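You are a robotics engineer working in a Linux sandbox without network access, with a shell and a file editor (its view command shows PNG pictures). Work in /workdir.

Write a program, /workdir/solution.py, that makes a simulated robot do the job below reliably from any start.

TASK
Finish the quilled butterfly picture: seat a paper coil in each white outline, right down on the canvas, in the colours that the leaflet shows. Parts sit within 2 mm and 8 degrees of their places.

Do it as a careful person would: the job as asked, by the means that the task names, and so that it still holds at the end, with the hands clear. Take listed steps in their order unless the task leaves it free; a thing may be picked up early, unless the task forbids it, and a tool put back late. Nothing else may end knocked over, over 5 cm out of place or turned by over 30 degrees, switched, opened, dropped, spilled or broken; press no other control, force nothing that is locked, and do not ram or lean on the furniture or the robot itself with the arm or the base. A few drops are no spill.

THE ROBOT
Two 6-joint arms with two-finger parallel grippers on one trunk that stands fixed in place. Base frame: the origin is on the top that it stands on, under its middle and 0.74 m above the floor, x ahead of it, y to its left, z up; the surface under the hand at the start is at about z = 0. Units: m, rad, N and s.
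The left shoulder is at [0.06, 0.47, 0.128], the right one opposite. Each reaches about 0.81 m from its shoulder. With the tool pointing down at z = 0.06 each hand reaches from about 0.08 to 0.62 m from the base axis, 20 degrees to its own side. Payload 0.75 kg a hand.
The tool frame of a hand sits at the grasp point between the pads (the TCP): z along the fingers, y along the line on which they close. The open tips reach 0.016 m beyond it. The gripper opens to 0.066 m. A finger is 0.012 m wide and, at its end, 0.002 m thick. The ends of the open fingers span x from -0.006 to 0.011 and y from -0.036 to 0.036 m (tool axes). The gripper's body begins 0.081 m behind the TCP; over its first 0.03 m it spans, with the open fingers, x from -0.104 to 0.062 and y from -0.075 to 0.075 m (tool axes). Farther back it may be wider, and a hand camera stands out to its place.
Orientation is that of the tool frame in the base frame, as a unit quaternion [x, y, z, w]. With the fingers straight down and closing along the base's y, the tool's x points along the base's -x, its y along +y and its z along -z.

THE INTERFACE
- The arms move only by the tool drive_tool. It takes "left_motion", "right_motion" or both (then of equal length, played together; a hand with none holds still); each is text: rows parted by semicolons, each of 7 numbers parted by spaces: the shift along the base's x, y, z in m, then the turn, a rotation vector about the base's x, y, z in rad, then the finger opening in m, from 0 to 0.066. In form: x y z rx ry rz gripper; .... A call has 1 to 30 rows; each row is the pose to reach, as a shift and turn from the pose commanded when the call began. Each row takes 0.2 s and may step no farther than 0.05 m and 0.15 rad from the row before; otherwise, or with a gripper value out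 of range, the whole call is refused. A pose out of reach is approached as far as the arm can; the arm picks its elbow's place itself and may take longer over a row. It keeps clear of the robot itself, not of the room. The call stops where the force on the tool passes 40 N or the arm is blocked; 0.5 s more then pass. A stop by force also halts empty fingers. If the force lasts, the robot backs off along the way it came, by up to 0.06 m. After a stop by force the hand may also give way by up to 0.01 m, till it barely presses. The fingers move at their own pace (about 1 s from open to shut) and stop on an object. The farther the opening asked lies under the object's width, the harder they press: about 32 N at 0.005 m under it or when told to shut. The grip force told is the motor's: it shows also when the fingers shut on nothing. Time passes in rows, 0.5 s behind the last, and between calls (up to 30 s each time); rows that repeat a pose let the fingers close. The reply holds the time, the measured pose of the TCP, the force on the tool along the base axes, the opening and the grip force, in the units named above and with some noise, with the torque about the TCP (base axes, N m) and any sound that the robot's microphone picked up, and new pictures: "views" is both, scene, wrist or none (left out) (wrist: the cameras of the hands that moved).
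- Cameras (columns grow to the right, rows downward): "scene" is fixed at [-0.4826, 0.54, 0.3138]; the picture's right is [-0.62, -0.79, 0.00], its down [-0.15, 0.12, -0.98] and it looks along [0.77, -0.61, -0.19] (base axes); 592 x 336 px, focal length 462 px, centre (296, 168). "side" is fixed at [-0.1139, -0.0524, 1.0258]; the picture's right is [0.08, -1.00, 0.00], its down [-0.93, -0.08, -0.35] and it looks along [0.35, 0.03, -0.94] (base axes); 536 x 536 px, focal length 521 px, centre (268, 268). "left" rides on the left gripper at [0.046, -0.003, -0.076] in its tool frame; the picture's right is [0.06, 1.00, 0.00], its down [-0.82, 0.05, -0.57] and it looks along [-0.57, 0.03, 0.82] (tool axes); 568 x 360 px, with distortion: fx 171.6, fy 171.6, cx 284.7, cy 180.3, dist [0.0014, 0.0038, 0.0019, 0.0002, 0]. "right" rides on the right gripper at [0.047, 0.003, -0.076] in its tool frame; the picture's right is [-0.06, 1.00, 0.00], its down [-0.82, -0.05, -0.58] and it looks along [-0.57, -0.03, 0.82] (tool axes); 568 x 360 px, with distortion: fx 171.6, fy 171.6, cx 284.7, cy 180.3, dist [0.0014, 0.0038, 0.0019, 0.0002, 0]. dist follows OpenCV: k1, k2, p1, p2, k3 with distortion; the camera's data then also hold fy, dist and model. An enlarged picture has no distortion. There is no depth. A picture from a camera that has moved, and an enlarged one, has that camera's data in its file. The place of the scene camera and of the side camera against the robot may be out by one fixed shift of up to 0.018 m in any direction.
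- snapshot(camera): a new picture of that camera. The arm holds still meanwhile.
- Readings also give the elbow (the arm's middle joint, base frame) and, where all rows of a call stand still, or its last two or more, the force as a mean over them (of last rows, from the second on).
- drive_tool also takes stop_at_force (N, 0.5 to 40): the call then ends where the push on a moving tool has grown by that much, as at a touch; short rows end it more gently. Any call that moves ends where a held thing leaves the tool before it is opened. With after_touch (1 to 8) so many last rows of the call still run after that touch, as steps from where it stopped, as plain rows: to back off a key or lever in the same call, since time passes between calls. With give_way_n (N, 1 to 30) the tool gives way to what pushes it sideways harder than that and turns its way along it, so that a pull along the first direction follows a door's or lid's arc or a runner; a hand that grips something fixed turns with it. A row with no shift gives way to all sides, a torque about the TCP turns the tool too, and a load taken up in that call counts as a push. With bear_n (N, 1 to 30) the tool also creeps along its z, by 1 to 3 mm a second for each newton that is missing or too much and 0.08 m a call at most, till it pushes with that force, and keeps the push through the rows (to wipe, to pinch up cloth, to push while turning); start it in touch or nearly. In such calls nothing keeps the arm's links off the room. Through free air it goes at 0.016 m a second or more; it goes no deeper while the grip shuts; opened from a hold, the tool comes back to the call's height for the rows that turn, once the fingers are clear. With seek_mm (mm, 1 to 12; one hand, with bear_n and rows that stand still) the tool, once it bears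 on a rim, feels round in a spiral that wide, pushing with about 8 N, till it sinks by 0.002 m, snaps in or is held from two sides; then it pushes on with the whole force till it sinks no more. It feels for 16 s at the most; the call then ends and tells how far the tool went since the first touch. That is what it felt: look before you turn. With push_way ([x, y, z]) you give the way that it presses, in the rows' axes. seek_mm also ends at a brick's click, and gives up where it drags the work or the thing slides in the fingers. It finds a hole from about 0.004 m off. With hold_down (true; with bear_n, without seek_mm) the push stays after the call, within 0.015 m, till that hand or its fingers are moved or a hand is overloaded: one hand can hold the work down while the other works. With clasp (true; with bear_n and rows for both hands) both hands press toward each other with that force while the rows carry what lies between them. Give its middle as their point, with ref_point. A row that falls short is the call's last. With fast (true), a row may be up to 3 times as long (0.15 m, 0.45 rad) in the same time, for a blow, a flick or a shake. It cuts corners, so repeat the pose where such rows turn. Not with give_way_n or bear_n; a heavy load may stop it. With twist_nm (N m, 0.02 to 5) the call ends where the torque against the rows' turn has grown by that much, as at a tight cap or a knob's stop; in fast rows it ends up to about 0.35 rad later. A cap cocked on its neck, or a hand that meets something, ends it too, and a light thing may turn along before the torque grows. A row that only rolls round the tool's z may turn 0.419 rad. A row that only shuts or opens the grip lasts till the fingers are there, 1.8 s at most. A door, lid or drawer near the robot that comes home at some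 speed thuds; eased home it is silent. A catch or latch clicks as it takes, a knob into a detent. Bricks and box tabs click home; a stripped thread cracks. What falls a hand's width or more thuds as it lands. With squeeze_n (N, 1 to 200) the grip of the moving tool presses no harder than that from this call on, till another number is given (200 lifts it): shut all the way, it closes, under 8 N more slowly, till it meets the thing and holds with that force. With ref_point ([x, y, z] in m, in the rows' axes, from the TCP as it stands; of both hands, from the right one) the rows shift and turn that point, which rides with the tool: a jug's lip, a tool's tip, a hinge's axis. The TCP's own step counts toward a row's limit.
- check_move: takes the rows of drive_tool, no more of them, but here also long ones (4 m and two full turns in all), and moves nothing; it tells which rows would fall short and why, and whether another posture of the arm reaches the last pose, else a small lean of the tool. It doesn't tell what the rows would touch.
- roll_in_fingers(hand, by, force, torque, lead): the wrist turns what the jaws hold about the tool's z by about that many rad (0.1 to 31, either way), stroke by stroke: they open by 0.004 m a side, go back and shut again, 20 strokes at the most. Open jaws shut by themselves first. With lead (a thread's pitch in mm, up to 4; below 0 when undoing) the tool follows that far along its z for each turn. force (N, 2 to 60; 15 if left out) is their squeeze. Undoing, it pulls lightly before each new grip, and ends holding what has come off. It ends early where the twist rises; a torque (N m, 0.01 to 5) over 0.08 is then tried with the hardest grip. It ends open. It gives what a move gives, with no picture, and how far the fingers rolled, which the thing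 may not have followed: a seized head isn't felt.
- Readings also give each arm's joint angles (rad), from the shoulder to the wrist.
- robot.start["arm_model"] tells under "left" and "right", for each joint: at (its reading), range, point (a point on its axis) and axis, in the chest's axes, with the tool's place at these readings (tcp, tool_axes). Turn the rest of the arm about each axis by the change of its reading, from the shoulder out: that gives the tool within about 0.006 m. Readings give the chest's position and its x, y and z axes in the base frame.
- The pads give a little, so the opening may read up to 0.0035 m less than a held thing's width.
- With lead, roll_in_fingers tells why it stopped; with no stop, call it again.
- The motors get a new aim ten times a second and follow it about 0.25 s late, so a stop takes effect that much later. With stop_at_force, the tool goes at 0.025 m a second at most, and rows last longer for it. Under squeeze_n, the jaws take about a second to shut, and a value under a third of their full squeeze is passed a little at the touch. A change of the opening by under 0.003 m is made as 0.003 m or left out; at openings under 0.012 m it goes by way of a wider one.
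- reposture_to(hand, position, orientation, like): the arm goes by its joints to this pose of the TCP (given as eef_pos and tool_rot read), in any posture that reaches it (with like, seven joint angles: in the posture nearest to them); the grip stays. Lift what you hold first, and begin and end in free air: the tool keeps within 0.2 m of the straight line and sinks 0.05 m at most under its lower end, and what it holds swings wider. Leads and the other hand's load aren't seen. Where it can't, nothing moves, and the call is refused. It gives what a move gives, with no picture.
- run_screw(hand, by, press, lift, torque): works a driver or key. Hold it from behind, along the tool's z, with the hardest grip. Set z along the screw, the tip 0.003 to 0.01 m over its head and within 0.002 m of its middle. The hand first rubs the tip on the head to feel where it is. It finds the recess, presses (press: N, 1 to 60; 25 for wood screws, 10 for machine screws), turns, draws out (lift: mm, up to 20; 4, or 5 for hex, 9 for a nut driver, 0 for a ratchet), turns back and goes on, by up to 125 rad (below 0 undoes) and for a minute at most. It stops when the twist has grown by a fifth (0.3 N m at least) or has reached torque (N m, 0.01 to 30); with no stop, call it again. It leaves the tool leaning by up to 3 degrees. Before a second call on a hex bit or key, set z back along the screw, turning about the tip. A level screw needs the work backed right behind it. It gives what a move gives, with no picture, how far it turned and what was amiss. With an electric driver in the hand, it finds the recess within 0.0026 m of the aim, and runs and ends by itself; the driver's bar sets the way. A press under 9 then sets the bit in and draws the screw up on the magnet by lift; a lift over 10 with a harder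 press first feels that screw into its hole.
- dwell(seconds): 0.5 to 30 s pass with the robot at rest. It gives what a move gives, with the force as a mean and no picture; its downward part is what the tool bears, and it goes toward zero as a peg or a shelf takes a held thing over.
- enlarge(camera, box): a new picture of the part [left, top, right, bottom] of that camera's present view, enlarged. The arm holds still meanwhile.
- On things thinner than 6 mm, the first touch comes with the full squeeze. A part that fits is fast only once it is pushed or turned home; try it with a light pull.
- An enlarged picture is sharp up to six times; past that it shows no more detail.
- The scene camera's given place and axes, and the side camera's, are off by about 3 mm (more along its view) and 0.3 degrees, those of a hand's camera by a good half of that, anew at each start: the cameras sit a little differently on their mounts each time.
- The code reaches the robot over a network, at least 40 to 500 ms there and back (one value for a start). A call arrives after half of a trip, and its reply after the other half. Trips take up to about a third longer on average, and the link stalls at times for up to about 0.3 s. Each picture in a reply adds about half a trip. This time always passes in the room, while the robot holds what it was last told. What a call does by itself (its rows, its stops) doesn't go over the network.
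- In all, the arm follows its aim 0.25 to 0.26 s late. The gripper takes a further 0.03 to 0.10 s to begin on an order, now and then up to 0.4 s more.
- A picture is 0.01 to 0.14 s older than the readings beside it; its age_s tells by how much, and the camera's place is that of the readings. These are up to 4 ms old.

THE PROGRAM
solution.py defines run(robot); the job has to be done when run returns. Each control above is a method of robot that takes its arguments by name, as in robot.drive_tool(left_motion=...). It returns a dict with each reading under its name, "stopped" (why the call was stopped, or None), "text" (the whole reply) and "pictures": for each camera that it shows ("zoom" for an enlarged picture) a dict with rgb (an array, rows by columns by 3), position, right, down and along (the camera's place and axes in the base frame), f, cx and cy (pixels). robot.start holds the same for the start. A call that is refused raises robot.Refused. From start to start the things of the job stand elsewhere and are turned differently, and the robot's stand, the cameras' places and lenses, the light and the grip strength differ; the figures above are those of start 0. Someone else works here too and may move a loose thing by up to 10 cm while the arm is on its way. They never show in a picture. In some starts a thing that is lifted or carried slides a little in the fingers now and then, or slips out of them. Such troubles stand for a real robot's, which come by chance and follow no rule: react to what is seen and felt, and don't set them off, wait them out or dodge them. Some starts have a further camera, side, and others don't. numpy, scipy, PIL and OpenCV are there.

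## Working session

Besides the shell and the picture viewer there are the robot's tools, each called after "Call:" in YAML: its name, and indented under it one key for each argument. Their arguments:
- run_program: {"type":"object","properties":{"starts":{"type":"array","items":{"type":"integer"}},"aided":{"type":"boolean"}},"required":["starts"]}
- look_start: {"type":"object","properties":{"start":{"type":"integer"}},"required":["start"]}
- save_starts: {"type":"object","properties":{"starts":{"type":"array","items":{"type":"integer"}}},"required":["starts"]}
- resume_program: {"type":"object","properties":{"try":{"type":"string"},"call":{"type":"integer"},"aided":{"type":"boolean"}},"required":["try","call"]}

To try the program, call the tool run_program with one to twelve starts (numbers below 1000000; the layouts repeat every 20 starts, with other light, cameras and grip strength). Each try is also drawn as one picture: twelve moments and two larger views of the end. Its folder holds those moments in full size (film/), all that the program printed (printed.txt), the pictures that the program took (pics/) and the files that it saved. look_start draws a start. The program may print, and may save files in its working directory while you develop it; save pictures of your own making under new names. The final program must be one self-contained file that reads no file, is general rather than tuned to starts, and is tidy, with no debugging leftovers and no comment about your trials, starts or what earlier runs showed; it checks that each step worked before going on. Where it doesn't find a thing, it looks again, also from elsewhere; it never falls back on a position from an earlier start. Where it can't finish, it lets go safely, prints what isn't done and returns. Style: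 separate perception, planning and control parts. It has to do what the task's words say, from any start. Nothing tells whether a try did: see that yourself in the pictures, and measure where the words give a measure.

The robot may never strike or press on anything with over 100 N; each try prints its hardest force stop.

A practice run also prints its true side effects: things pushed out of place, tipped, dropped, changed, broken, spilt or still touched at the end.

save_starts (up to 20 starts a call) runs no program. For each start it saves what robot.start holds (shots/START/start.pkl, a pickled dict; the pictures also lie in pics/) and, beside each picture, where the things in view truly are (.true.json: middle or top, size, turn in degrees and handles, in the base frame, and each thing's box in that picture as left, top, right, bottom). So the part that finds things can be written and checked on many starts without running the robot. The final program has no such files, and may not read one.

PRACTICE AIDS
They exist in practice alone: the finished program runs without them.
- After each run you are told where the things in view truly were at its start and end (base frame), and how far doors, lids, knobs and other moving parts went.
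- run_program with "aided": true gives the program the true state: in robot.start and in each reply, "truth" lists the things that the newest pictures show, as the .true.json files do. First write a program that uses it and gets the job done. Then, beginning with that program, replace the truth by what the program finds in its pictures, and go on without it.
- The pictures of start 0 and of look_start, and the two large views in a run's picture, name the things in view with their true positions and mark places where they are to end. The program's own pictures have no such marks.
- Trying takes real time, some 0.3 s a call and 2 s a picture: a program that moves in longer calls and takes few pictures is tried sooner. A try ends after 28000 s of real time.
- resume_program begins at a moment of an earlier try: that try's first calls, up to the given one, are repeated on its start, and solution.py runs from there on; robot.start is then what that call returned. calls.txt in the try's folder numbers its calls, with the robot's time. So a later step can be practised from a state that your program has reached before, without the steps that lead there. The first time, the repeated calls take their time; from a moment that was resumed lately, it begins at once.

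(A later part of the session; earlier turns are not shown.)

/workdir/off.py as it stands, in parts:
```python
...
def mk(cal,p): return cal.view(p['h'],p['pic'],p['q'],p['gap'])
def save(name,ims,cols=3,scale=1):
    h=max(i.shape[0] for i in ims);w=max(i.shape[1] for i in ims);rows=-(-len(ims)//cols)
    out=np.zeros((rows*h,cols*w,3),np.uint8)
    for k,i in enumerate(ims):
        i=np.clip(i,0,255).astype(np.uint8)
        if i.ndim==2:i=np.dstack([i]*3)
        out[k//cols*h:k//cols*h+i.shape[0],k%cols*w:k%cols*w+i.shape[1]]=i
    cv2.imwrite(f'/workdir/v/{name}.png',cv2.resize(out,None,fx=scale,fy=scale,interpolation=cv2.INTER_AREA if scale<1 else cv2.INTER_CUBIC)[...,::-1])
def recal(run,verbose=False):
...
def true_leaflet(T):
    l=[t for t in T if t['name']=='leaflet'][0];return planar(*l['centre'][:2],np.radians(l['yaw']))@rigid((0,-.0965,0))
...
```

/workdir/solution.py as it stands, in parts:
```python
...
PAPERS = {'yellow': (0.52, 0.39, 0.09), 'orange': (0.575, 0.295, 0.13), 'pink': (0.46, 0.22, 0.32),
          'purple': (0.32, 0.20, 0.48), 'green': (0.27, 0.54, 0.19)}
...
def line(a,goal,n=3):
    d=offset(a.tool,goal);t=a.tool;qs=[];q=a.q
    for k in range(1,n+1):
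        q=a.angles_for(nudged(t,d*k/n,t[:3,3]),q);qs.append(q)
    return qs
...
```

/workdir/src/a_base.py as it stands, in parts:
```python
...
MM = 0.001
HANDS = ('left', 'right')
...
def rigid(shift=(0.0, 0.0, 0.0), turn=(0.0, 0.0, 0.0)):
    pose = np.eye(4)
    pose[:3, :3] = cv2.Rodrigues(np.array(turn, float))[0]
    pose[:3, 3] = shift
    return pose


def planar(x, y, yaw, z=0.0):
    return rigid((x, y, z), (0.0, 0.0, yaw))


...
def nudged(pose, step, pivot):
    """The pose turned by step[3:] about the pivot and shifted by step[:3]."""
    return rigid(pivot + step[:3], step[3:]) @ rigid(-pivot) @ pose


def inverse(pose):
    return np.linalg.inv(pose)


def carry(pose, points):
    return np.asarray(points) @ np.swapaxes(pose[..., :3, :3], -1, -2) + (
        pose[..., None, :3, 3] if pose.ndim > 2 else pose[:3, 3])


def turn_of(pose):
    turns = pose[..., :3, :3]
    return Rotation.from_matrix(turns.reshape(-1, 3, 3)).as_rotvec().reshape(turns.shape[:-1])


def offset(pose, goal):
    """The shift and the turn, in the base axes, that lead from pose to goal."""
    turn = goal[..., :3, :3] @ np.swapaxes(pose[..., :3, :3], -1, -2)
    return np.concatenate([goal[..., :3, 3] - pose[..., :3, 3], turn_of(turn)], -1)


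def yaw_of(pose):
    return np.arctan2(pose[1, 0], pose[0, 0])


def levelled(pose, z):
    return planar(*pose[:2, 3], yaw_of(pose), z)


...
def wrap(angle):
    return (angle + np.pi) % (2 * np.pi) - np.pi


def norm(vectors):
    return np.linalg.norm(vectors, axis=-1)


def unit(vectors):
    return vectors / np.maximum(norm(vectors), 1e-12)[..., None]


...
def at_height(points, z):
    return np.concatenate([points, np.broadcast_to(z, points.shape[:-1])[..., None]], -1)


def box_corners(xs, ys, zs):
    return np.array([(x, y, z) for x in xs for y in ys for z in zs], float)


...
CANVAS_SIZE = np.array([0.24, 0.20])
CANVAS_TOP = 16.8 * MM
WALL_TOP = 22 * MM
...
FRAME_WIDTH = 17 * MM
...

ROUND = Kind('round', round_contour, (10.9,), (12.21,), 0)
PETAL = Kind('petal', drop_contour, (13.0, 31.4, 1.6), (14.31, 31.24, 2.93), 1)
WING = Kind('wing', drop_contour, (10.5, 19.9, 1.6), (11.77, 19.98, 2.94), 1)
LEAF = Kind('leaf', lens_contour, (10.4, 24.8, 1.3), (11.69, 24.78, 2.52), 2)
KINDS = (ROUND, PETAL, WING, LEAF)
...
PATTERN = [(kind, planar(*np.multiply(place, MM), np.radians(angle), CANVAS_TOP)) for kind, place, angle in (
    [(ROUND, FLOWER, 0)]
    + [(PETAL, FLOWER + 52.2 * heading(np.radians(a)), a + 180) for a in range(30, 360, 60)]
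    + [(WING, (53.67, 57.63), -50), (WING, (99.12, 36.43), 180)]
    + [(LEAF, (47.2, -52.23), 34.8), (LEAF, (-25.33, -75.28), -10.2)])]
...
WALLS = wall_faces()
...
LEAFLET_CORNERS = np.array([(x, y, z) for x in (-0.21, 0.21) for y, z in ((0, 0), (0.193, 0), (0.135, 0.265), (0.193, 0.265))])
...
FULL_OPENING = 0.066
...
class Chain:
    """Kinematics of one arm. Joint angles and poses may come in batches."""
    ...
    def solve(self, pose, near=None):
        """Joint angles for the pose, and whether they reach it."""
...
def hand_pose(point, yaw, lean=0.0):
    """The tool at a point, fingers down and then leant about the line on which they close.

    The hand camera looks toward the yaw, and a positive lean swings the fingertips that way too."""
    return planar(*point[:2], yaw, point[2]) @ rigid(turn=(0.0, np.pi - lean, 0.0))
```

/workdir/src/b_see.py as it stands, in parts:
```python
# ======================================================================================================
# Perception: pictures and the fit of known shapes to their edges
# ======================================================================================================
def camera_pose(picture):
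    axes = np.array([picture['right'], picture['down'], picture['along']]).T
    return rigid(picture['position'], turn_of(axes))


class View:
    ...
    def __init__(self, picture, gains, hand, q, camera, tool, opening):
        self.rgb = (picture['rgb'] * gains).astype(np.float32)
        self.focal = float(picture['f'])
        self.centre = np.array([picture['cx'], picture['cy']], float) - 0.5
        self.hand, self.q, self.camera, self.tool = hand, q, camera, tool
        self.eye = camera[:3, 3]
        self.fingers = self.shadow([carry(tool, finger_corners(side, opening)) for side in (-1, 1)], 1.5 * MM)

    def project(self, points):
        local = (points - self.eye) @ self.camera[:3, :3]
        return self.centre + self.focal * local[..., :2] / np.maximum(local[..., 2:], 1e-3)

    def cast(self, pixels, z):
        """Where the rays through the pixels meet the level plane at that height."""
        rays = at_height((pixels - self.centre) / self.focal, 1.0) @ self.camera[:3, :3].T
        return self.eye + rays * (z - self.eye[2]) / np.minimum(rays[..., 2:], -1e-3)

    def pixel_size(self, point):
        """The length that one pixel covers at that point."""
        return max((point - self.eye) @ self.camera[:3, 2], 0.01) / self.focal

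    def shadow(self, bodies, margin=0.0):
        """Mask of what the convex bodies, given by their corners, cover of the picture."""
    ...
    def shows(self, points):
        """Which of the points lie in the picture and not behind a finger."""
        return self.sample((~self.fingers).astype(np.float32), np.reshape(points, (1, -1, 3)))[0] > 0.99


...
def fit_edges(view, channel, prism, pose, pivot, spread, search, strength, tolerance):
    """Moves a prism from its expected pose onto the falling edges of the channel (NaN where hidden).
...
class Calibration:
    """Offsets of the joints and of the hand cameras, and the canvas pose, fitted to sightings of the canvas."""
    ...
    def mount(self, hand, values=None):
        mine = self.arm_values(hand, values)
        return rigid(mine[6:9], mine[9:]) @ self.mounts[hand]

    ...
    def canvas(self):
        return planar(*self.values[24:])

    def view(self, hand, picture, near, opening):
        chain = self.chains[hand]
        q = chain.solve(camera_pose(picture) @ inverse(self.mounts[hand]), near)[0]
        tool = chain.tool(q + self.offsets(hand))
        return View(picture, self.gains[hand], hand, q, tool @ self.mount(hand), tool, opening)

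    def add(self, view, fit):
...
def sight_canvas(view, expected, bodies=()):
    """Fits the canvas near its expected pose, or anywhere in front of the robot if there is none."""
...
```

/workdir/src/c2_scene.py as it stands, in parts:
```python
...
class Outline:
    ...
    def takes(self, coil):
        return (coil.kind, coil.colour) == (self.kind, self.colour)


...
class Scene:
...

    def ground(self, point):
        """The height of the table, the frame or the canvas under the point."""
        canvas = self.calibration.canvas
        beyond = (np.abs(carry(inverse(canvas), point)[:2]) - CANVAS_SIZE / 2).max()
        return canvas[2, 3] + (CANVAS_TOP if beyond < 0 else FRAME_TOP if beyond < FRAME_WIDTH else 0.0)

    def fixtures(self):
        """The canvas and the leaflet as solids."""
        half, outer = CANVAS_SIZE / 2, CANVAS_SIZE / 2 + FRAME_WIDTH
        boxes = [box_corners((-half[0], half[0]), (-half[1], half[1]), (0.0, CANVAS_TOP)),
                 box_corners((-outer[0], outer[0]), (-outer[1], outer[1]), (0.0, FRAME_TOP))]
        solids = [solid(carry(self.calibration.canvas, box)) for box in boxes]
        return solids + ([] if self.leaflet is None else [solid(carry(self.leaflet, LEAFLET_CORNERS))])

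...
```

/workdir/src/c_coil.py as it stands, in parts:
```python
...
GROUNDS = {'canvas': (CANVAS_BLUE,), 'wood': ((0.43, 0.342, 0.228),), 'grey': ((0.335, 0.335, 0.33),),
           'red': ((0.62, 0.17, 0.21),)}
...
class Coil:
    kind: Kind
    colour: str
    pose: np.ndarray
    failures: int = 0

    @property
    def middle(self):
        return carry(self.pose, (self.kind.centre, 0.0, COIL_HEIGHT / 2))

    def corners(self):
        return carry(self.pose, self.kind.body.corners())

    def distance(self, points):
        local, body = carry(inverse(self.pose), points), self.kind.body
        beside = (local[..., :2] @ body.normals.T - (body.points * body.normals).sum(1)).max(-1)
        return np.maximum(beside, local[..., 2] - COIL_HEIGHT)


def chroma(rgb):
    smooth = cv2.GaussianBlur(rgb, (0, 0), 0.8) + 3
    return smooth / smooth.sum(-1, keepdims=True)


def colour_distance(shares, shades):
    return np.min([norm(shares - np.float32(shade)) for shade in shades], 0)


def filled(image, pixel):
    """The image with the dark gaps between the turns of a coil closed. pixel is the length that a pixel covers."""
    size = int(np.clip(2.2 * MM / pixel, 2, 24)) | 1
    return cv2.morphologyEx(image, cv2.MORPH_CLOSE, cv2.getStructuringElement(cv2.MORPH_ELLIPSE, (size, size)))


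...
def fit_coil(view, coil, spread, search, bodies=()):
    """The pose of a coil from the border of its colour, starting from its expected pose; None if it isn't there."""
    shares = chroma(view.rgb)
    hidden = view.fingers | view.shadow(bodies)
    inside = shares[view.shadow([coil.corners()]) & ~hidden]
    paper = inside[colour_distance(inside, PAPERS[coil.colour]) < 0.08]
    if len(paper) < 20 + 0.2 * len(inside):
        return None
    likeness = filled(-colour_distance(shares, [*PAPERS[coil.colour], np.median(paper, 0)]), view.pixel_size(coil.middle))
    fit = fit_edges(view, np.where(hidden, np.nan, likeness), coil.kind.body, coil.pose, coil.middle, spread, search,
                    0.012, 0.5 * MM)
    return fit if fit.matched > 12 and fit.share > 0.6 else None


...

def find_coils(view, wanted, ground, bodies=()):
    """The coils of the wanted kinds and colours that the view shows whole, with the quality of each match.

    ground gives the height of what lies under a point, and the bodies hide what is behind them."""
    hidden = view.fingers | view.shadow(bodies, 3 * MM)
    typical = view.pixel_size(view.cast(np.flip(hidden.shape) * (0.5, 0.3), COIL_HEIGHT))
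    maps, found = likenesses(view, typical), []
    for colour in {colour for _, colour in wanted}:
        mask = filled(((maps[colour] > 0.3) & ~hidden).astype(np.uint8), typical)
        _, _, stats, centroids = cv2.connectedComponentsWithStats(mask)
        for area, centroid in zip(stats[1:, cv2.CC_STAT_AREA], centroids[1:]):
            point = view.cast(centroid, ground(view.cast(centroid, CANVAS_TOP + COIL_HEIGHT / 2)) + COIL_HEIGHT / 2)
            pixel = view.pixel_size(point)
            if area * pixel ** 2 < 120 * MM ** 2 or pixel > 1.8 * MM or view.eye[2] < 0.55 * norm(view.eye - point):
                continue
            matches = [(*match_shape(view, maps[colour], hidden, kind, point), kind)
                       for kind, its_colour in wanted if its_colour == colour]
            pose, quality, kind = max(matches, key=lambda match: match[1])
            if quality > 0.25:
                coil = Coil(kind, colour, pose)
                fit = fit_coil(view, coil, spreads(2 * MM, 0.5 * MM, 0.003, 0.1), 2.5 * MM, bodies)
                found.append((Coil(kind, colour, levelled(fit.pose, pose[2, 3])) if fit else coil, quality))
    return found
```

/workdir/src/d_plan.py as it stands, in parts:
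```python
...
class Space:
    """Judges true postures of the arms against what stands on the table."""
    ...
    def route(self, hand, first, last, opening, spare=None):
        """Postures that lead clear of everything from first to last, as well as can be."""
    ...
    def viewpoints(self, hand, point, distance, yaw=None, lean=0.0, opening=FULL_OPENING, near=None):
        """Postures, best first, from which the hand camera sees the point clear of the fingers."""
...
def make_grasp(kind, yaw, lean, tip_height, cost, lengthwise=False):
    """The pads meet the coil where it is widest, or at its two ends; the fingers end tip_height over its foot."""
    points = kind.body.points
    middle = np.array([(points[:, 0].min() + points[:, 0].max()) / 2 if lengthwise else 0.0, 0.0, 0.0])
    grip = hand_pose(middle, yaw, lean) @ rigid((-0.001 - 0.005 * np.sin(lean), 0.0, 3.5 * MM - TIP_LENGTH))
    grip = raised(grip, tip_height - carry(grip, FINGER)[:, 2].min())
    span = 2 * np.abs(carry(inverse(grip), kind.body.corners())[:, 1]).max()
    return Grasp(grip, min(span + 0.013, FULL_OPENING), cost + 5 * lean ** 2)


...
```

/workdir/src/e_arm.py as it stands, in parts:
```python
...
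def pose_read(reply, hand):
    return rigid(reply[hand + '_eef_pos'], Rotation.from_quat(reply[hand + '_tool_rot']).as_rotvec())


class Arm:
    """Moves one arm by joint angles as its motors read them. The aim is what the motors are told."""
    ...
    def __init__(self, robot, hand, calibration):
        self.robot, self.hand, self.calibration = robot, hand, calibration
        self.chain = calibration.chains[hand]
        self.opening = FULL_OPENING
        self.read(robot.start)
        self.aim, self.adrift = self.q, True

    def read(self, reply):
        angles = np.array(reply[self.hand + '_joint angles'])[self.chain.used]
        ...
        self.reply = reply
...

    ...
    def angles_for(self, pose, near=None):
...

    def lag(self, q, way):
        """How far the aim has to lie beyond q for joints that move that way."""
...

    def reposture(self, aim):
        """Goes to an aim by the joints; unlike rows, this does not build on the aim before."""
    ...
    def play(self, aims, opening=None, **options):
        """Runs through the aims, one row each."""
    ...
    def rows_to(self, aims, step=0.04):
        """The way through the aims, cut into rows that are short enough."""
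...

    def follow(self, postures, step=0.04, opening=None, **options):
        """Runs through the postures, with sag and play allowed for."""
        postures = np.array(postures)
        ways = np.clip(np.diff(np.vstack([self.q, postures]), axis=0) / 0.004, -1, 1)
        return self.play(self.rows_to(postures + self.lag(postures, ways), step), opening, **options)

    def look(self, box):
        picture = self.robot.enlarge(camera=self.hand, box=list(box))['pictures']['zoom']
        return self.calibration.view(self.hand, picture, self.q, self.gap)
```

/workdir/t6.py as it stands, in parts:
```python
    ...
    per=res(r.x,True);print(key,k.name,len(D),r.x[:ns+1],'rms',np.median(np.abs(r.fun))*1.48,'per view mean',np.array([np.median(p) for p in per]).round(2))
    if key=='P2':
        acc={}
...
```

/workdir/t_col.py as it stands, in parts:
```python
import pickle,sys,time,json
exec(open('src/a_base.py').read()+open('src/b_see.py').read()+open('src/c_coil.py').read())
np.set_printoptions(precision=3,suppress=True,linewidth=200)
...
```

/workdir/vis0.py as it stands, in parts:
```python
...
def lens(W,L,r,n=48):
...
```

View /workdir/v/m.png

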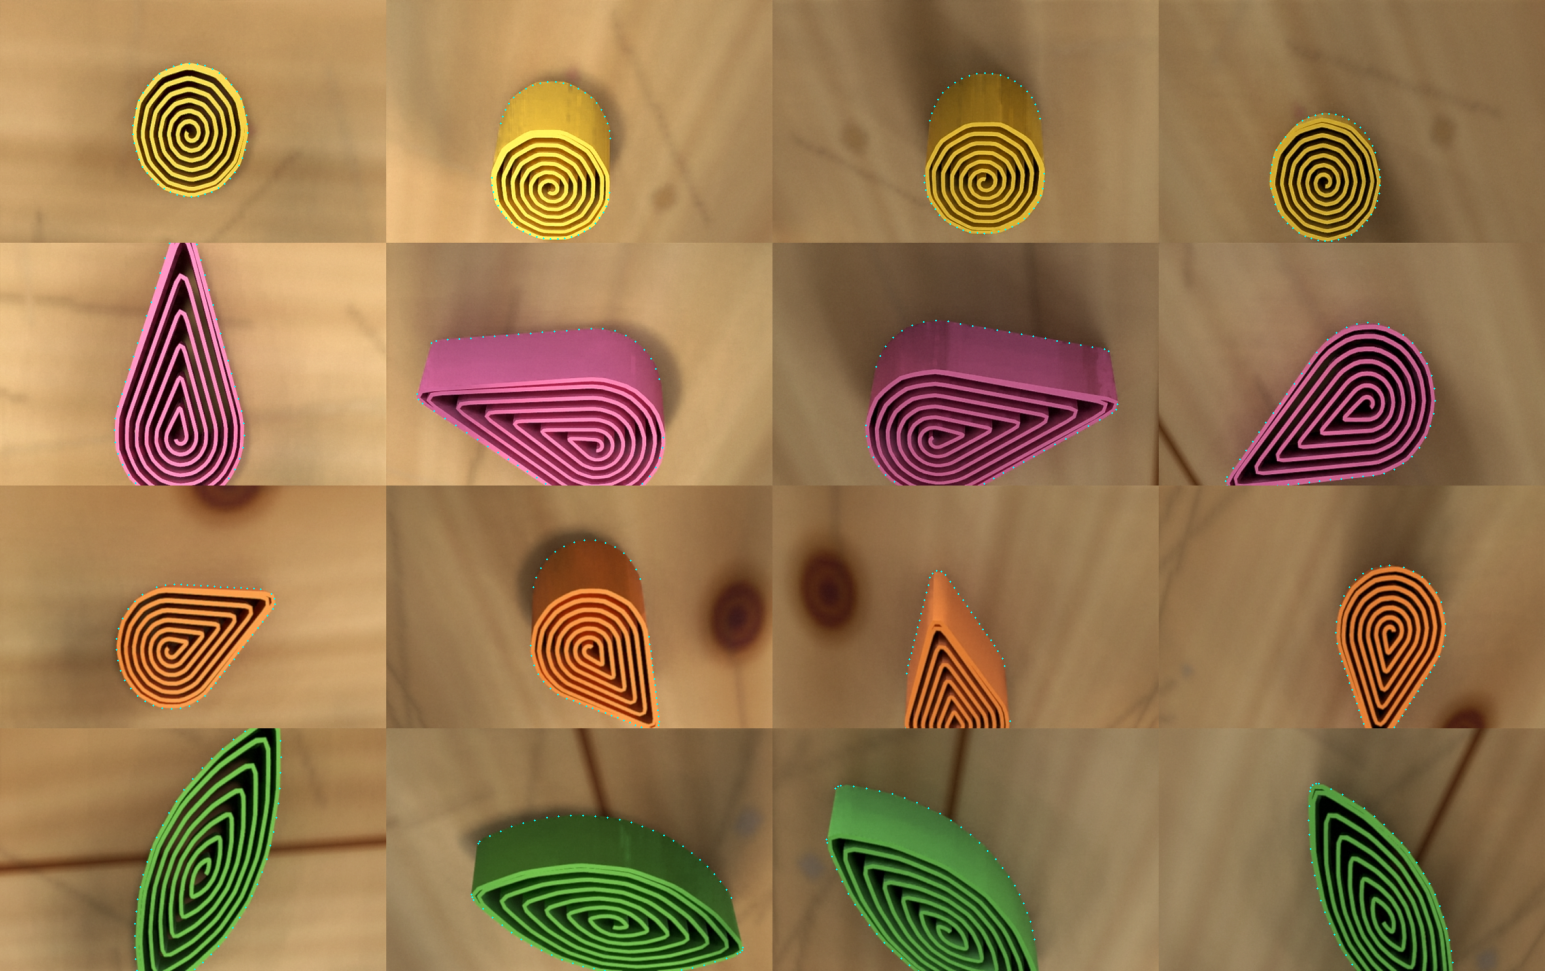

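```bash
cd /workdir && sed -i "s/(10.9,), (12.21,)/(10.92,), (12.21,)/; s/(13.0, 31.4, 1.6)/(12.95, 31.05, 1.6)/; s/(10.5, 19.9, 1.6)/(10.42, 19.75, 1.65)/; s/(10.4, 24.8, 1.3)/(10.31, 24.6, 1.25)/" src/a_base.py && OMP_NUM_THREADS=1 python3 t6.py | grep -E "^P" | cut -c1-80
cat > src/c1_leaflet.py <<'E'


# ======================================================================================================
# Perception: the leaflet
# ======================================================================================================

def blue_print(view, canvas):
    """The border of the largest blue area other than the canvas, or None."""
    half = CANVAS_SIZE / 2
    slab = carry(canvas, box_corners((-half[0], half[0]), (-half[1], half[1]), (0.0, CANVAS_TOP)))
    shares = chroma(view.rgb)
    blue = (shares[..., 2] > shares[..., 0] + 0.06) & (shares[..., 1] > shares[..., 0]) & ~view.shadow([slab], 0.01)
    blue = cv2.morphologyEx((blue & ~view.fingers).astype(np.uint8), cv2.MORPH_OPEN, np.ones((3, 3), np.uint8))
    borders = cv2.findContours(blue, cv2.RETR_EXTERNAL, cv2.CHAIN_APPROX_NONE)[0]
    border = max(borders, key=cv2.contourArea, default=None)
    return cv2.convexHull(border)[:, 0] if border is not None and cv2.contourArea(border) > 600 else None


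def print_corners(view, border):
    """The four corners of the print, from its lower left one on and counter-clockwise, or None."""
    corners = cv2.approxPolyDP(border, 0.025 * cv2.arcLength(border, True), True)[:, 0].astype(np.float32)
    if len(corners) != 4 or cv2.contourArea(corners) < 0.94 * cv2.contourArea(border):
        return None
    if cv2.contourArea(corners, oriented=True) > 0:
        corners = corners[::-1]
    heights = unit(at_height((corners - view.centre) / view.focal, 1.0)) @ view.camera[2, :3]
    return np.roll(corners, -np.argmin(heights + np.roll(heights, -1)), 0)


def read_leaflet(view, border):
    """The leaflet's pose and the colour that it shows for each outline, or None if the print is not seen whole."""
    corners = print_corners(view, border)
    if corners is None:
        return None
    drawn = np.float32(CANVAS_SIZE / 2 * [(-1, -1), (1, -1), (1, 1), (-1, 1)])
    homography = cv2.getPerspectiveTransform(drawn, corners)
    shares, colours = chroma(view.rgb), []
    for kind, pose in PATTERN:
        inside = carry(pose, at_height(0.6 * kind.body.points, 0.0))[None, :, :2]
        pixels = cv2.perspectiveTransform(inside, homography).astype(np.float32)
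        samples = cv2.remap(shares, pixels[..., 0], pixels[..., 1], cv2.INTER_LINEAR)[0]
        distances = {name: colour_distance(samples, shades) for name, shades in {**PAPERS, **GROUNDS}.items()}
        votes = np.bincount(np.argmin(list(distances.values()), 0), minlength=len(distances))[:len(PAPERS)]
        if votes.max() < 0.85 * len(samples):
            return None
        colours.append(list(PAPERS)[votes.argmax()])

    def misses(place):
        return (view.project(carry(planar(*place) @ PRINT_POSE, at_height(drawn * PRINT_SCALE, 0.0))) - corners).ravel()

    sight = view.cast(corners.mean(0), PRINT_POSE[2, 3]) - view.eye
    guess = view.eye + 0.45 * unit(sight)
    return planar(*least_squares(misses, (*guess[:2], -np.pi / 2), x_scale=(0.01, 0.01, 0.1)).x), colours
E
cat > t7.py <<'E'
from off import *
import off
D=[]
for run in('020_start0','020_start5','020_start7','020_start12'):
    L,st,cal,pics=recal(run)
    for p in pics:
        if p['what']!='leaflet': continue
        v=mk(cal,p);b=blue_print(v,cal.canvas);c=print_corners(v,b);print(run,p['h'],len(b),None if c is None else c.ravel())
        x=chroma(v.rgb);m=np.zeros(x.shape[:2],np.uint8);cv2.fillConvexPoly(m,b,1);print('   blue',np.median(x[m>0],0))
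        if c is not None and c[:,1].min()>1:
            T=[t for t in st['truth'] if t['name']=='outlined canvas'][0]['centre']
            fr=cal.canvas@inverse(planar(T[0],T[1],-np.pi/2))
            D.append((v,c,fr@true_leaflet(st['truth'])))
drawn=CANVAS_SIZE/2*[(-1,-1),(1,-1),(1,1),(-1,1)]
def res(x): return np.concatenate([(v.project(carry(P@rigid(x[:3],(x[3],0,0)),at_height(drawn*x[4],0.)))-c).ravel() for v,c,P in D])
r=least_squares(res,[-.07,.06,.12,1.1,1.]);print(len(D),r.x,r.fun)
E
OMP_NUM_THREADS=1 python3 t7.py
```

```text
P round 15 [10.975 15.26 ] rms 0.11656029812127038 per view mean [-0.01  0.01 -0
P petal 16 [13.023 30.849  1.73  15.547] rms 0.09222698678247407 per view mean [
P wing 15 [10.541 19.567  1.845 15.01 ] rms 0.09623708466007186 per view mean [-
P leaf 16 [10.345 24.452  1.368 15.358] rms 0.12417117115839248 per view mean [-
P2 round 15 [34.521 15.217] rms 0.10367621603342528 per view mean [-0.02  0.02 -
P2 petal 16 [12.936 30.948  1.624 15.669] rms 0.06837798381329607 per view mean 
P2 wing 15 [10.403 19.682  1.681 15.164] rms 0.06344000593697761 per view mean [
P2 leaf 16 [10.29  24.511  1.271 15.502] rms 0.10878136330207995 per view mean [
020_start0 left 15 [399.   0. 148.   0. 218. 186. 398. 169.]
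   blue [0.281 0.312 0.406]
020_start0 right 19 [457.   5. 234.   0. 228. 181. 386. 187.]
   blue [0.278 0.313 0.41 ]
020_start5 left 18 [383.   0. 157.  15. 223. 188. 392. 169.]
   blue [0.285 0.314 0.401]
020_start5 right 20 [440.   0. 185.   0. 186. 148. 365. 173.]
   blue [0.279 0.312 0.408]
020_start7 left 15 [337.   0. 126.  21. 183. 191. 334. 190.]
   blue [0.276 0.311 0.413]
020_start7 right 22 None
   blue [0.274 0.31  0.416]
020_start12 left 17 [535.   0. 229.   0. 276. 186. 500. 173.]
   blue [0.278 0.311 0.411]
020_start12 right 19 None
   blue [0.276 0.311 0.413]Traceback (most recent call last):
  File "/workdir/t7.py", line 16, in <module>
    r=least_squares(res,[-.07,.06,.12,1.1,1.]);print(len(D),r.x,r.fun)
    return func(*args, **kwargs)
    vector_fun = VectorFunction(
        fun_wrapped,
    ...<6 lines>...
        workers=workers
    )
    self._update_fun()
    ~~~~~~~~~~~~~~~~^^
    self.f = self.fun_wrapped(xp_copy(self.x))
             ~~~~~~~~~~~~~~~~^^^^^^^^^^^^^^^^^
    return np.atleast_1d(self.fun(x))
                         ~~~~~~~~^^^
    return self.f(x, *self.args, **self.kwargs)
           ~~~~~~^^^^^^^^^^^^^^^^^^^^^^^^^^^^^^
  File "/workdir/t7.py", line 15, in res
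    def res(x): return np.concatenate([(v.project(carry(P@rigid(x[:3],(x[3],0,0)),at_height(drawn*x[4],0.)))-c).ravel() for v,c,P in D])
                       ~~~~~~~~~~~~~~^^^^^^^^^^^^^^^^^^^^^^^^^^^^^^^^^^^^^^^^^^^^^^^^^^^^^^^^^^^^^^^^^^^^^^^^^^^^^^^^^^^^^^^^^^^^^^^^^^^
ValueError: need at least one array to concatenate
```

```bash
cd /workdir && cat >> t6.py <<'E'
E
python3 - <<'E'
s=open('/workdir/t6.py').read()
s=s.replace("    if key=='P2':","    if k is ROUND: print('P check',r.x[:8],r.status,r.cost,np.abs(res(r.x)).mean(),np.abs(res(np.r_[10.95,r.x[1:]])).mean())\n    if key=='P2':")
open('/workdir/t6.py','w').write(s)
E
OMP_NUM_THREADS=1 python3 t6.py | grep -E "^P.*(round|check)" | cut -c1-180
cat > t5.py <<'E'
from off import *
ims=[]
for run,h in(('020_start7','left'),('020_start12','right'),('020_start7','right')):
    L,st,cal,pics=recal(run);p=[p for p in pics if p['what']=='leaflet' and p['h']==h][0];v=mk(cal,p)
    im=np.clip(v.rgb,0,255).astype(np.uint8);b=blue_print(v,cal.canvas);cv2.polylines(im,[b],True,(255,0,0));ims.append(im)
save('m',ims,3,.9)
E
python3 t5.py
```

```text
P round 15 [10.975 15.26 ] rms 0.11656029812127038 per view mean [-0.01  0.01 -0.   -0.01 -0.01  0.02 -0.    0.01 -0.   -0.01  0.01 -0.    0.01 -0.01 -0.03]
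P check [10.975 15.26  -0.029 -0.047  3.154  0.009  0.112  3.206] 2 4.851502340656534 0.10695028535077203 0.10904004553440776
P2 round 15 [34.521 15.217] rms 0.10367621603342528 per view mean [-0.02  0.02 -0.01 -0.01 -0.    0.01  0.   -0.    0.02  0.   -0.    0.    0.    0.01 -0.  ]
P check [ 34.521  15.217  -0.031   0.033  41.762  -0.047   0.169 -41.68 ] 2 3.3518424614937357 0.08587204622130533 8.10027809131094
```

View /workdir/v/m.png

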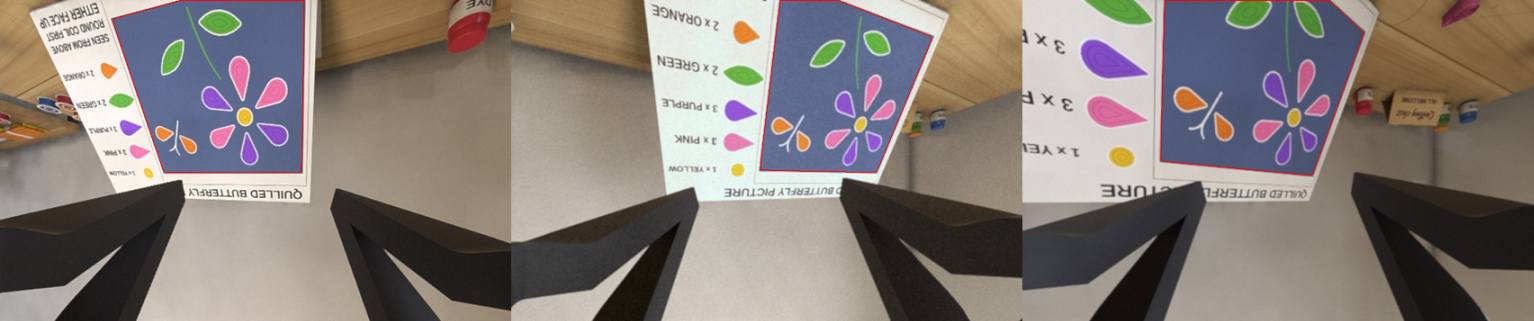

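```bash
cd /workdir && python3 - <<'E'
s=open('src/a_base.py').read()
s=s.replace('''

# ======================================================================================================
# The robot's build''','''PRINT_POSE = rigid((-0.07, 0.06, 0.12), (1.1, 0.0, 0.0))
PRINT_SCALE = 1.0


# ======================================================================================================
# The robot's build''')
open('src/a_base.py','w').write(s)

s=open('src/c_coil.py').read()
s=s.replace('''    likeness = filled(-colour_distance(shares, [*PAPERS[coil.colour], np.median(paper, 0)]), view.pixel_size(coil.middle))
    fit = fit_edges(view, np.where(hidden, np.nan, likeness), coil.kind.body, coil.pose, coil.middle, spread, search,
                    0.012, 0.5 * MM)
''','''    likeness = -colour_distance(shares, [*PAPERS[coil.colour], np.median(paper, 0)])
    likeness = np.where(hidden, np.nan, filled(likeness, view.pixel_size(coil.middle)))
    spread = spread if coil.kind.symmetry else np.r_[spread[:5], 0.001]
    fit = fit_edges(view, likeness, coil.kind.body, coil.pose, coil.middle, spread, search, 0.012, 0.5 * MM)
''')
s=s.replace('''    failures: int = 0
''','''    doubt: float = 0.0
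    failures: int = 0
''')
s=s.replace('''                found.append((Coil(kind, colour, levelled(fit.pose, pose[2, 3])) if fit else coil, quality))''','''                pose = levelled(fit.pose, pose[2, 3]) if fit else pose
                found.append(Coil(kind, colour, pose, pixel / quality ** 2))''')
s=s.replace("that the view shows whole, with the quality of each match.","that the view shows whole.")
s=s.replace('''def find_coils(''','''def shows_paper(view, coil):
    """Whether there is paper of the coil's colour where the coil is thought to be."""
    inside = chroma(view.rgb)[view.shadow([coil.corners()])]
    return (colour_distance(inside, PAPERS[coil.colour]) < 0.06).mean() > 0.3


def find_coils(''')
open('src/c_coil.py','w').write(s)

s=open('src/c1_leaflet.py').read()
s=s.replace('''    corners = print_corners(view, border)
    if corners is None:
        return None
''','''    corners = print_corners(view, border)
    cut = cv2.dilate(np.pad(view.fingers[1:-1, 1:-1], 1, constant_values=True).astype(np.uint8), None)
    if corners is None or cut[border[:, 1], border[:, 0]].any():
        return None
''')
open('src/c1_leaflet.py','w').write(s)

s=open('src/c2_scene.py').read()
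s=s.replace('''    def ground(self''','''    def wanted(self):
        return {(outline.kind, outline.colour) for outline in self.outlines}

    def seated(self):
        return [outline.coil for outline in self.outlines if outline.coil]

    def loose(self):
        return [coil for coil in self.coils if coil not in self.seated()]

    def open_outlines(self):
        return [outline for outline in self.outlines if not outline.coil]

    def lacking(self):
        """The open outlines for which no coil is known."""
        spare, lacking = self.loose(), []
        for outline in self.open_outlines():
            coil = next((coil for coil in spare if outline.takes(coil)), None)
            spare.remove(coil) if coil else lacking.append(outline)
        return lacking

    def screens(self):
        return [] if self.leaflet is None else [carry(self.leaflet, LEAFLET_CORNERS)]

    def update(self, view):
        """Takes in the coils that the view shows, and forgets loose ones that are no longer where they were."""
        confirmed = []
        for seen in find_coils(view, self.wanted(), self.ground, self.screens()):
            alike = [coil for coil in self.coils if (coil.kind, coil.colour) == (seen.kind, seen.colour)]
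            known = min(alike, key=lambda coil: norm(coil.middle - seen.middle), default=None)
            if known is None or norm(known.middle - seen.middle) > 0.022:
                self.coils.append(seen)
            elif known in self.loose() and seen.doubt < 1.5 * known.doubt:
                known.pose, known.doubt = seen.pose, seen.doubt
            confirmed += [seen, known] if known and norm(known.middle - seen.middle) <= 0.022 else [seen]
        for coil in self.loose():
            if (coil not in confirmed and view.pixel_size(coil.middle) < 1.2 * MM and view.shows(coil.corners()).all()
                    and not shows_paper(view, coil)):
                self.coils.remove(coil)
        return confirmed

    def ground(self''')
open('src/c2_scene.py','w').write(s)

s=open('src/d_plan.py').read()
s=s.replace('''    points = kind.body.points
    middle = np.array([(points[:, 0].min() + points[:, 0].max()) / 2 if lengthwise else 0.0, 0.0, 0.0])
''','''    middle = np.array([kind.centre if lengthwise else 0.0, 0.0, 0.0])
''')
open('src/d_plan.py','w').write(s)

s=open('src/e_arm.py').read()
s=s.replace("        self.aim, self.adrift = self.q, True\n\n    def read","        self.aim, self.way, self.adrift = self.q, np.zeros(6), True\n        self.lens = robot.start['pictures'][hand]\n\n    def read")
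a=s.index('    def follow(')
s=s[:a]+'''    def follow(self, postures, step=0.04, opening=None, **options):
        """Runs through the postures, with sag and play allowed for."""
        postures = np.array(postures)
        ways = np.clip(np.diff(np.vstack([self.q, postures]), axis=0) / 0.004, -1, 1)
        self.way = ways[-1]
        return self.play(self.rows_to(postures + self.lag(postures, ways), step), opening, **options)

    def go(self, goal, **options):
        """Takes the tool along a short straight line."""
        tool, postures = self.tool, [self.q]
        for part in (1 / 3, 2 / 3, 1.0):
            postures.append(self.angles_for(nudged(tool, part * offset(tool, goal), tool[:3, 3]), postures[-1]))
        return self.follow(postures[1:], **options)

    def nudge(self, goal):
        """Like go, but keeps the lag that the joints have now, except for those that turn round."""
        q = self.angles_for(goal)
        way = np.where(np.abs(q - self.q) > 0.001, np.sign(q - self.q), self.way)
        aim = self.aim + q - self.q + self.lag(q, way) - self.lag(self.q, self.way)
        self.way = way
        return self.play(self.rows_to([aim], 0.01))

    def look(self, point, width):
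        """A view of the point that is about that wide there."""
        local = carry(inverse(self.tool @ self.calibration.mount(self.hand)), point)
        scale, whole = self.lens['f'] / max(local[2], 0.02), np.flip(self.lens['rgb'].shape[:2])
        size = whole * np.clip(scale * width / whole[0], 1 / 6, 1.0)
        corner = np.clip((self.lens['cx'], self.lens['cy']) + scale * local[:2] - size / 2, 0, whole - size)
        box = np.round(np.r_[corner, corner + size]).astype(int).tolist()
        picture = self.robot.enlarge(camera=self.hand, box=box)['pictures']['zoom']
        return self.calibration.view(self.hand, picture, self.q, self.gap)
'''
open('src/e_arm.py','w').write(s)
s=open('src/b_see.py').read()
s=s.replace("        self.hand, self.q, self.camera, self.tool = hand, q, camera, tool","        self.picture, self.hand, self.q, self.camera, self.tool, self.opening = picture, hand, q, camera, tool, opening")
open('src/b_see.py','w').write(s)
E
cat > build.sh <<'E'
#!/bin/sh
cd /workdir; cat src/a_base.py src/b_see.py src/c_coil.py src/c1_leaflet.py src/c2_scene.py src/d_plan.py src/e_arm.py src/f_job.py "$@" > solution.py; python3 -m py_compile solution.py
E
cat > src/f_job.py <<'E'


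# ======================================================================================================
# Control: both arms, and looking round
# ======================================================================================================

SIDES = {'left': 1, 'right': -1}
# Distance, turn toward the arm's own side and lean of the views on which an arm is calibrated.
CALIBRATION_VIEWS = ((0.3, 0.0, 0.0), (0.2, -0.9, 0.0), (0.17, -2.0, 0.0), (0.17, -1.4, 0.45), (0.17, -0.3, 0.4),
                     (0.16, 0.8, 0.0))


class Unfinished(Exception):
    """The job cannot go on."""


class Bench:
    """Moves the arms about the table, one at a time, and finds out what stands where."""

    def __init__(self, robot):
        start = robot.start
        self.calibration = Calibration(
            {hand: Chain(start, hand) for hand in HANDS},
            {hand: inverse(pose_read(start, hand)) @ camera_pose(start['pictures'][hand]) for hand in HANDS})
        self.scene = Scene(self.calibration)
        self.space = Space(self.scene, self.calibration)
        self.arms = {hand: Arm(robot, hand, self.calibration) for hand in HANDS}
        self.active = None

    def rest(self, arm):
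        return arm.chain.solve(hand_pose(np.array([0.28, 0.42 * SIDES[arm.hand], 0.21]), 0.0))[0]

    def clear_the_middle(self):
        for arm in self.arms.values():
            arm.reposture(self.rest(arm))

    def park(self):
        if self.active:
            self.travel(self.active, self.rest(self.active), FULL_OPENING)
        self.active = None

    def use(self, hand):
        if self.active is not self.arms[hand]:
            self.park()
        self.active = self.arms[hand]
        return self.active

    def travel(self, arm, q, opening=None, spare=None):
        """Takes the arm to the true posture by a clear way, and tells whether it got there."""
        way = self.space.route(arm.hand, arm.q + arm.offsets, q, arm.opening, spare)
        if way is None:
            return False
        if arm.adrift:
            arm.reposture(arm.q + arm.lag(arm.q, 0))
        return arm.follow(way - arm.offsets, opening=opening)

    def look_at(self, hand, point, distance, width, yaw=None, lean=0.0):
        """A view of the point from that distance, or None if the hand cannot get to one."""
        arm, point = self.use(hand), np.array(point, float)
        for q in self.space.viewpoints(hand, point, distance, yaw, lean, near=arm.q)[:2]:
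            if self.travel(arm, q, FULL_OPENING):
                return arm.look(point, width)
        return None

    def find_canvas(self):
        """Looks along the middle of the table until most of the pattern is in one view."""
        for hand, x in ((hand, x) for x in (0.26, 0.18, 0.36) for hand in HANDS):
            point = np.array([x, 0.0, CANVAS_TOP])
            for _ in range(2):
                view = self.look_at(hand, point, 0.35, 0.6, 0.0)
                fit = view and sight_canvas(view, None)
                if not fit:
                    break
                if fit.share > 0.93 and view.shows(carry(fit.pose, at_height(WALLS.points, WALL_TOP))).mean() > 0.7:
                    self.calibration.add(view, fit)
                    return
                point = carry(fit.pose, (0.0, 0.0, CANVAS_TOP))
        raise Unfinished('the canvas was not found')

    def find_leaflet(self):
        """Reads the colours off the leaflet behind the canvas, and gives the view that showed it."""
        for hand, distance in ((hand, distance) for distance in (0.5, 0.56) for hand in HANDS):
            point = self.calibration.canvas[:3, 3] + (0.31, 0.03, 0.12)
            for _ in range(3):
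                view = self.look_at(hand, point, distance, 0.9, -0.5 * SIDES[hand], 0.7)
                border = blue_print(view, self.calibration.canvas) if view else None
                if border is None:
                    break
                reading = read_leaflet(view, border)
                if reading:
                    self.scene.leaflet = reading[0]
                    for outline, colour in zip(self.scene.outlines, reading[1]):
                        outline.colour = colour
                    return view
                point = view.cast((border.min(0) + border.max(0)) / 2, point[2])
        raise Unfinished('the leaflet could not be read')

    def calibrate(self, hand):
        side, good = SIDES[hand], 0
        for distance, turn, lean in 2 * CALIBRATION_VIEWS:
            point = self.calibration.canvas[:3, 3] + (0.0, 0.02 * side, CANVAS_TOP)
            view = self.look_at(hand, point, distance, 1.55 * distance, turn * side, lean)
            fit = view and sight_canvas(view, self.calibration.canvas)
            if fit and fit.share > 0.9:
                self.calibration.add(view, fit)
                good += 1
            if good == len(CALIBRATION_VIEWS):
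                break
        if good < 3:
            raise Unfinished('the %s arm could not be calibrated' % hand)

    def survey(self, hand, yaw=0.0):
        """Looks over the hand's half of the table."""
        for x, y in ((0.42, 0.25), (0.28, 0.25), (0.14, 0.25), (0.0, 0.2)):
            view = self.look_at(hand, (x, y * SIDES[hand], 0.0), 0.32, 0.66, yaw * SIDES[hand])
            if view:
                self.scene.update(view)

    def prepare(self):
        self.clear_the_middle()
        self.find_canvas()
        view = self.find_leaflet()
        for hand in sorted(HANDS, key=lambda hand: hand != view.hand):
            self.calibrate(hand)
            view = self.calibration.view(view.hand, view.picture, view.q, view.opening)
            self.scene.leaflet = fit_leaflet(view, print_corners(view, blue_print(view, self.calibration.canvas)))
            self.survey(hand)

    def search(self, near=None):
        """Looks again, first round the point and then everywhere, until a coil is known for each open outline."""
        stops = []
        if near is not None:
            stops += [(near[:2] + (shift, 0.0), 0.0) for shift in (0.0, -0.1, 0.1)]
        for turn in (-0.6, 0.5):
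            stops += [(np.array([x, y * side]), turn) for side in (1, -1) for y in (0.12, 0.38)
                      for x in (0.0, 0.13, 0.26, 0.39, 0.52)]
        for place, turn in stops:
            if not self.scene.lacking():
                break
            hand = 'left' if place[1] > 0 else 'right'
            view = self.look_at(hand, np.r_[place, 0.0], 0.28, 0.5, turn * SIDES[hand])
            if view:
                self.scene.update(view)
E
python3 - <<'E'
s=open('/workdir/src/c1_leaflet.py').read()
a=s.index('def read_leaflet')
s=s[:a]+'''def fit_leaflet(view, corners):
    """Where the leaflet stands on the table."""
    def misses(place):
        drawn = at_height(PRINT_SCALE * CANVAS_CORNERS, 0.0)
        return (view.project(carry(planar(*place) @ PRINT_POSE, drawn)) - corners).ravel()

    guess = view.cast(corners.mean(0), PRINT_POSE[2, 3])
    return planar(*least_squares(misses, (*guess[:2], -np.pi / 2), x_scale=(0.01, 0.01, 0.1)).x)


def read_leaflet(view, border):
    """The leaflet's pose and the colour that it shows for each outline, or None if the print is not seen whole."""
    corners = print_corners(view, border)
    cut = cv2.dilate(np.pad(view.fingers[1:-1, 1:-1], 1, constant_values=True).astype(np.uint8), None)
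    if corners is None or cut[border[:, 1], border[:, 0]].any():
        return None
    homography = cv2.getPerspectiveTransform(np.float32(CANVAS_CORNERS), corners)
    shares, colours = chroma(view.rgb), []
    for kind, pose in PATTERN:
        inside = carry(pose, at_height(0.5 * kind.body.points, 0.0))[None, :, :2]
        pixels = cv2.perspectiveTransform(inside, homography).astype(np.float32)
        samples = cv2.remap(shares, pixels[..., 0], pixels[..., 1], cv2.INTER_LINEAR)[0]
        distances = [colour_distance(samples, shades) for shades in (*PAPERS.values(), *GROUNDS.values())]
        votes = np.bincount(np.argmin(distances, 0), minlength=len(distances))[:len(PAPERS)]
        if votes.max() < 0.8 * len(samples):
            return None
        colours.append(list(PAPERS)[votes.argmax()])
    return fit_leaflet(view, corners), colours
'''
open('/workdir/src/c1_leaflet.py','w').write(s)
s=open('/workdir/src/a_base.py').read()
s=s.replace("CANVAS_TOP = 16.8","CANVAS_CORNERS = CANVAS_SIZE / 2 * [(-1, -1), (1, -1), (1, 1), (-1, 1)]\nCANVAS_TOP = 16.8")
open('/workdir/src/a_base.py','w').write(s)
s=open('/workdir/src/c2_scene.py').read()
s=s.replace('''        half, outer = CANVAS_SIZE / 2, CANVAS_SIZE / 2 + FRAME_WIDTH
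''','''        if not any(self.calibration.sightings.values()):
            return []
        half, outer = CANVAS_SIZE / 2, CANVAS_SIZE / 2 + FRAME_WIDTH
''')
open('/workdir/src/c2_scene.py','w').write(s)
E
cat > src/dev.py <<'E'


# ---- development wrapper ----
import pickle as _pickle, traceback as _tb
np.set_printoptions(precision=2, suppress=True, linewidth=200)
U=np.array([1e3,1e3,1e3,57.3,57.3,57.3])
def show(T): return np.r_[T[:3,3]*1e3,np.degrees(turn_of(T))]
_LOG = []
def note(tag, **kw): _LOG.append(dict(tag=tag, **kw))
def ncall(): return sum('kw' in e for e in _LOG)
class _Logged:
    def __init__(s, robot): s._r = robot; s.start = robot.start; s.Refused = robot.Refused; _LOG.append(dict(tag='start', r=robot.start))
    def __getattr__(s, name):
        f = getattr(s._r, name)
        def call(**kw):
            r = f(**kw); _LOG.append(dict(tag=name, kw=kw, r=r)); return r
        return call
_look=Arm.look
def _look2(s,point,width):
    v=_look(s,point,width);note('look',h=s.hand,point=point,width=width,values=s.calibration.values.copy(),gains=dict(s.calibration.gains),q=v.q,gap=s.gap);return v
Arm.look=_look2
_play=Arm.play
def _play2(s,aims,*a,**k):
    q0,aim0=s.q,s.aim;ok=_play(s,aims,*a,**k);note('play',h=s.hand,q0=q0,aim0=aim0,aims=np.array(aims),q=s.q,aim=s.aim,way=s.way,ok=ok,opts=k);return ok
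Arm.play=_play2
_run = run
def run(robot):
    try: _run(_Logged(robot))
    finally: _pickle.dump(_LOG, open('log.pkl', 'wb'))
E
cat > src/x10.py <<'E'
def run(robot):
    b=Bench(robot);b.prepare();sc=b.scene
    print('calls',ncall(),'canvas',b.calibration.values[24:]*[1e3,1e3,57.3,1e3],'leaflet',show(sc.leaflet@rigid((0,.0965,0))),[o.colour for o in sc.outlines])
    print('lacking',len(sc.lacking()));b.search()
    for c in sc.coils: print(c.kind.name,c.colour,c.middle*1e3,round(np.degrees(wrap(yaw_of(c.pose)+np.pi))),round(c.doubt*1e3,1))
    b.park()
E
./build.sh src/x10.py src/dev.py
```

```text
(no output)
```

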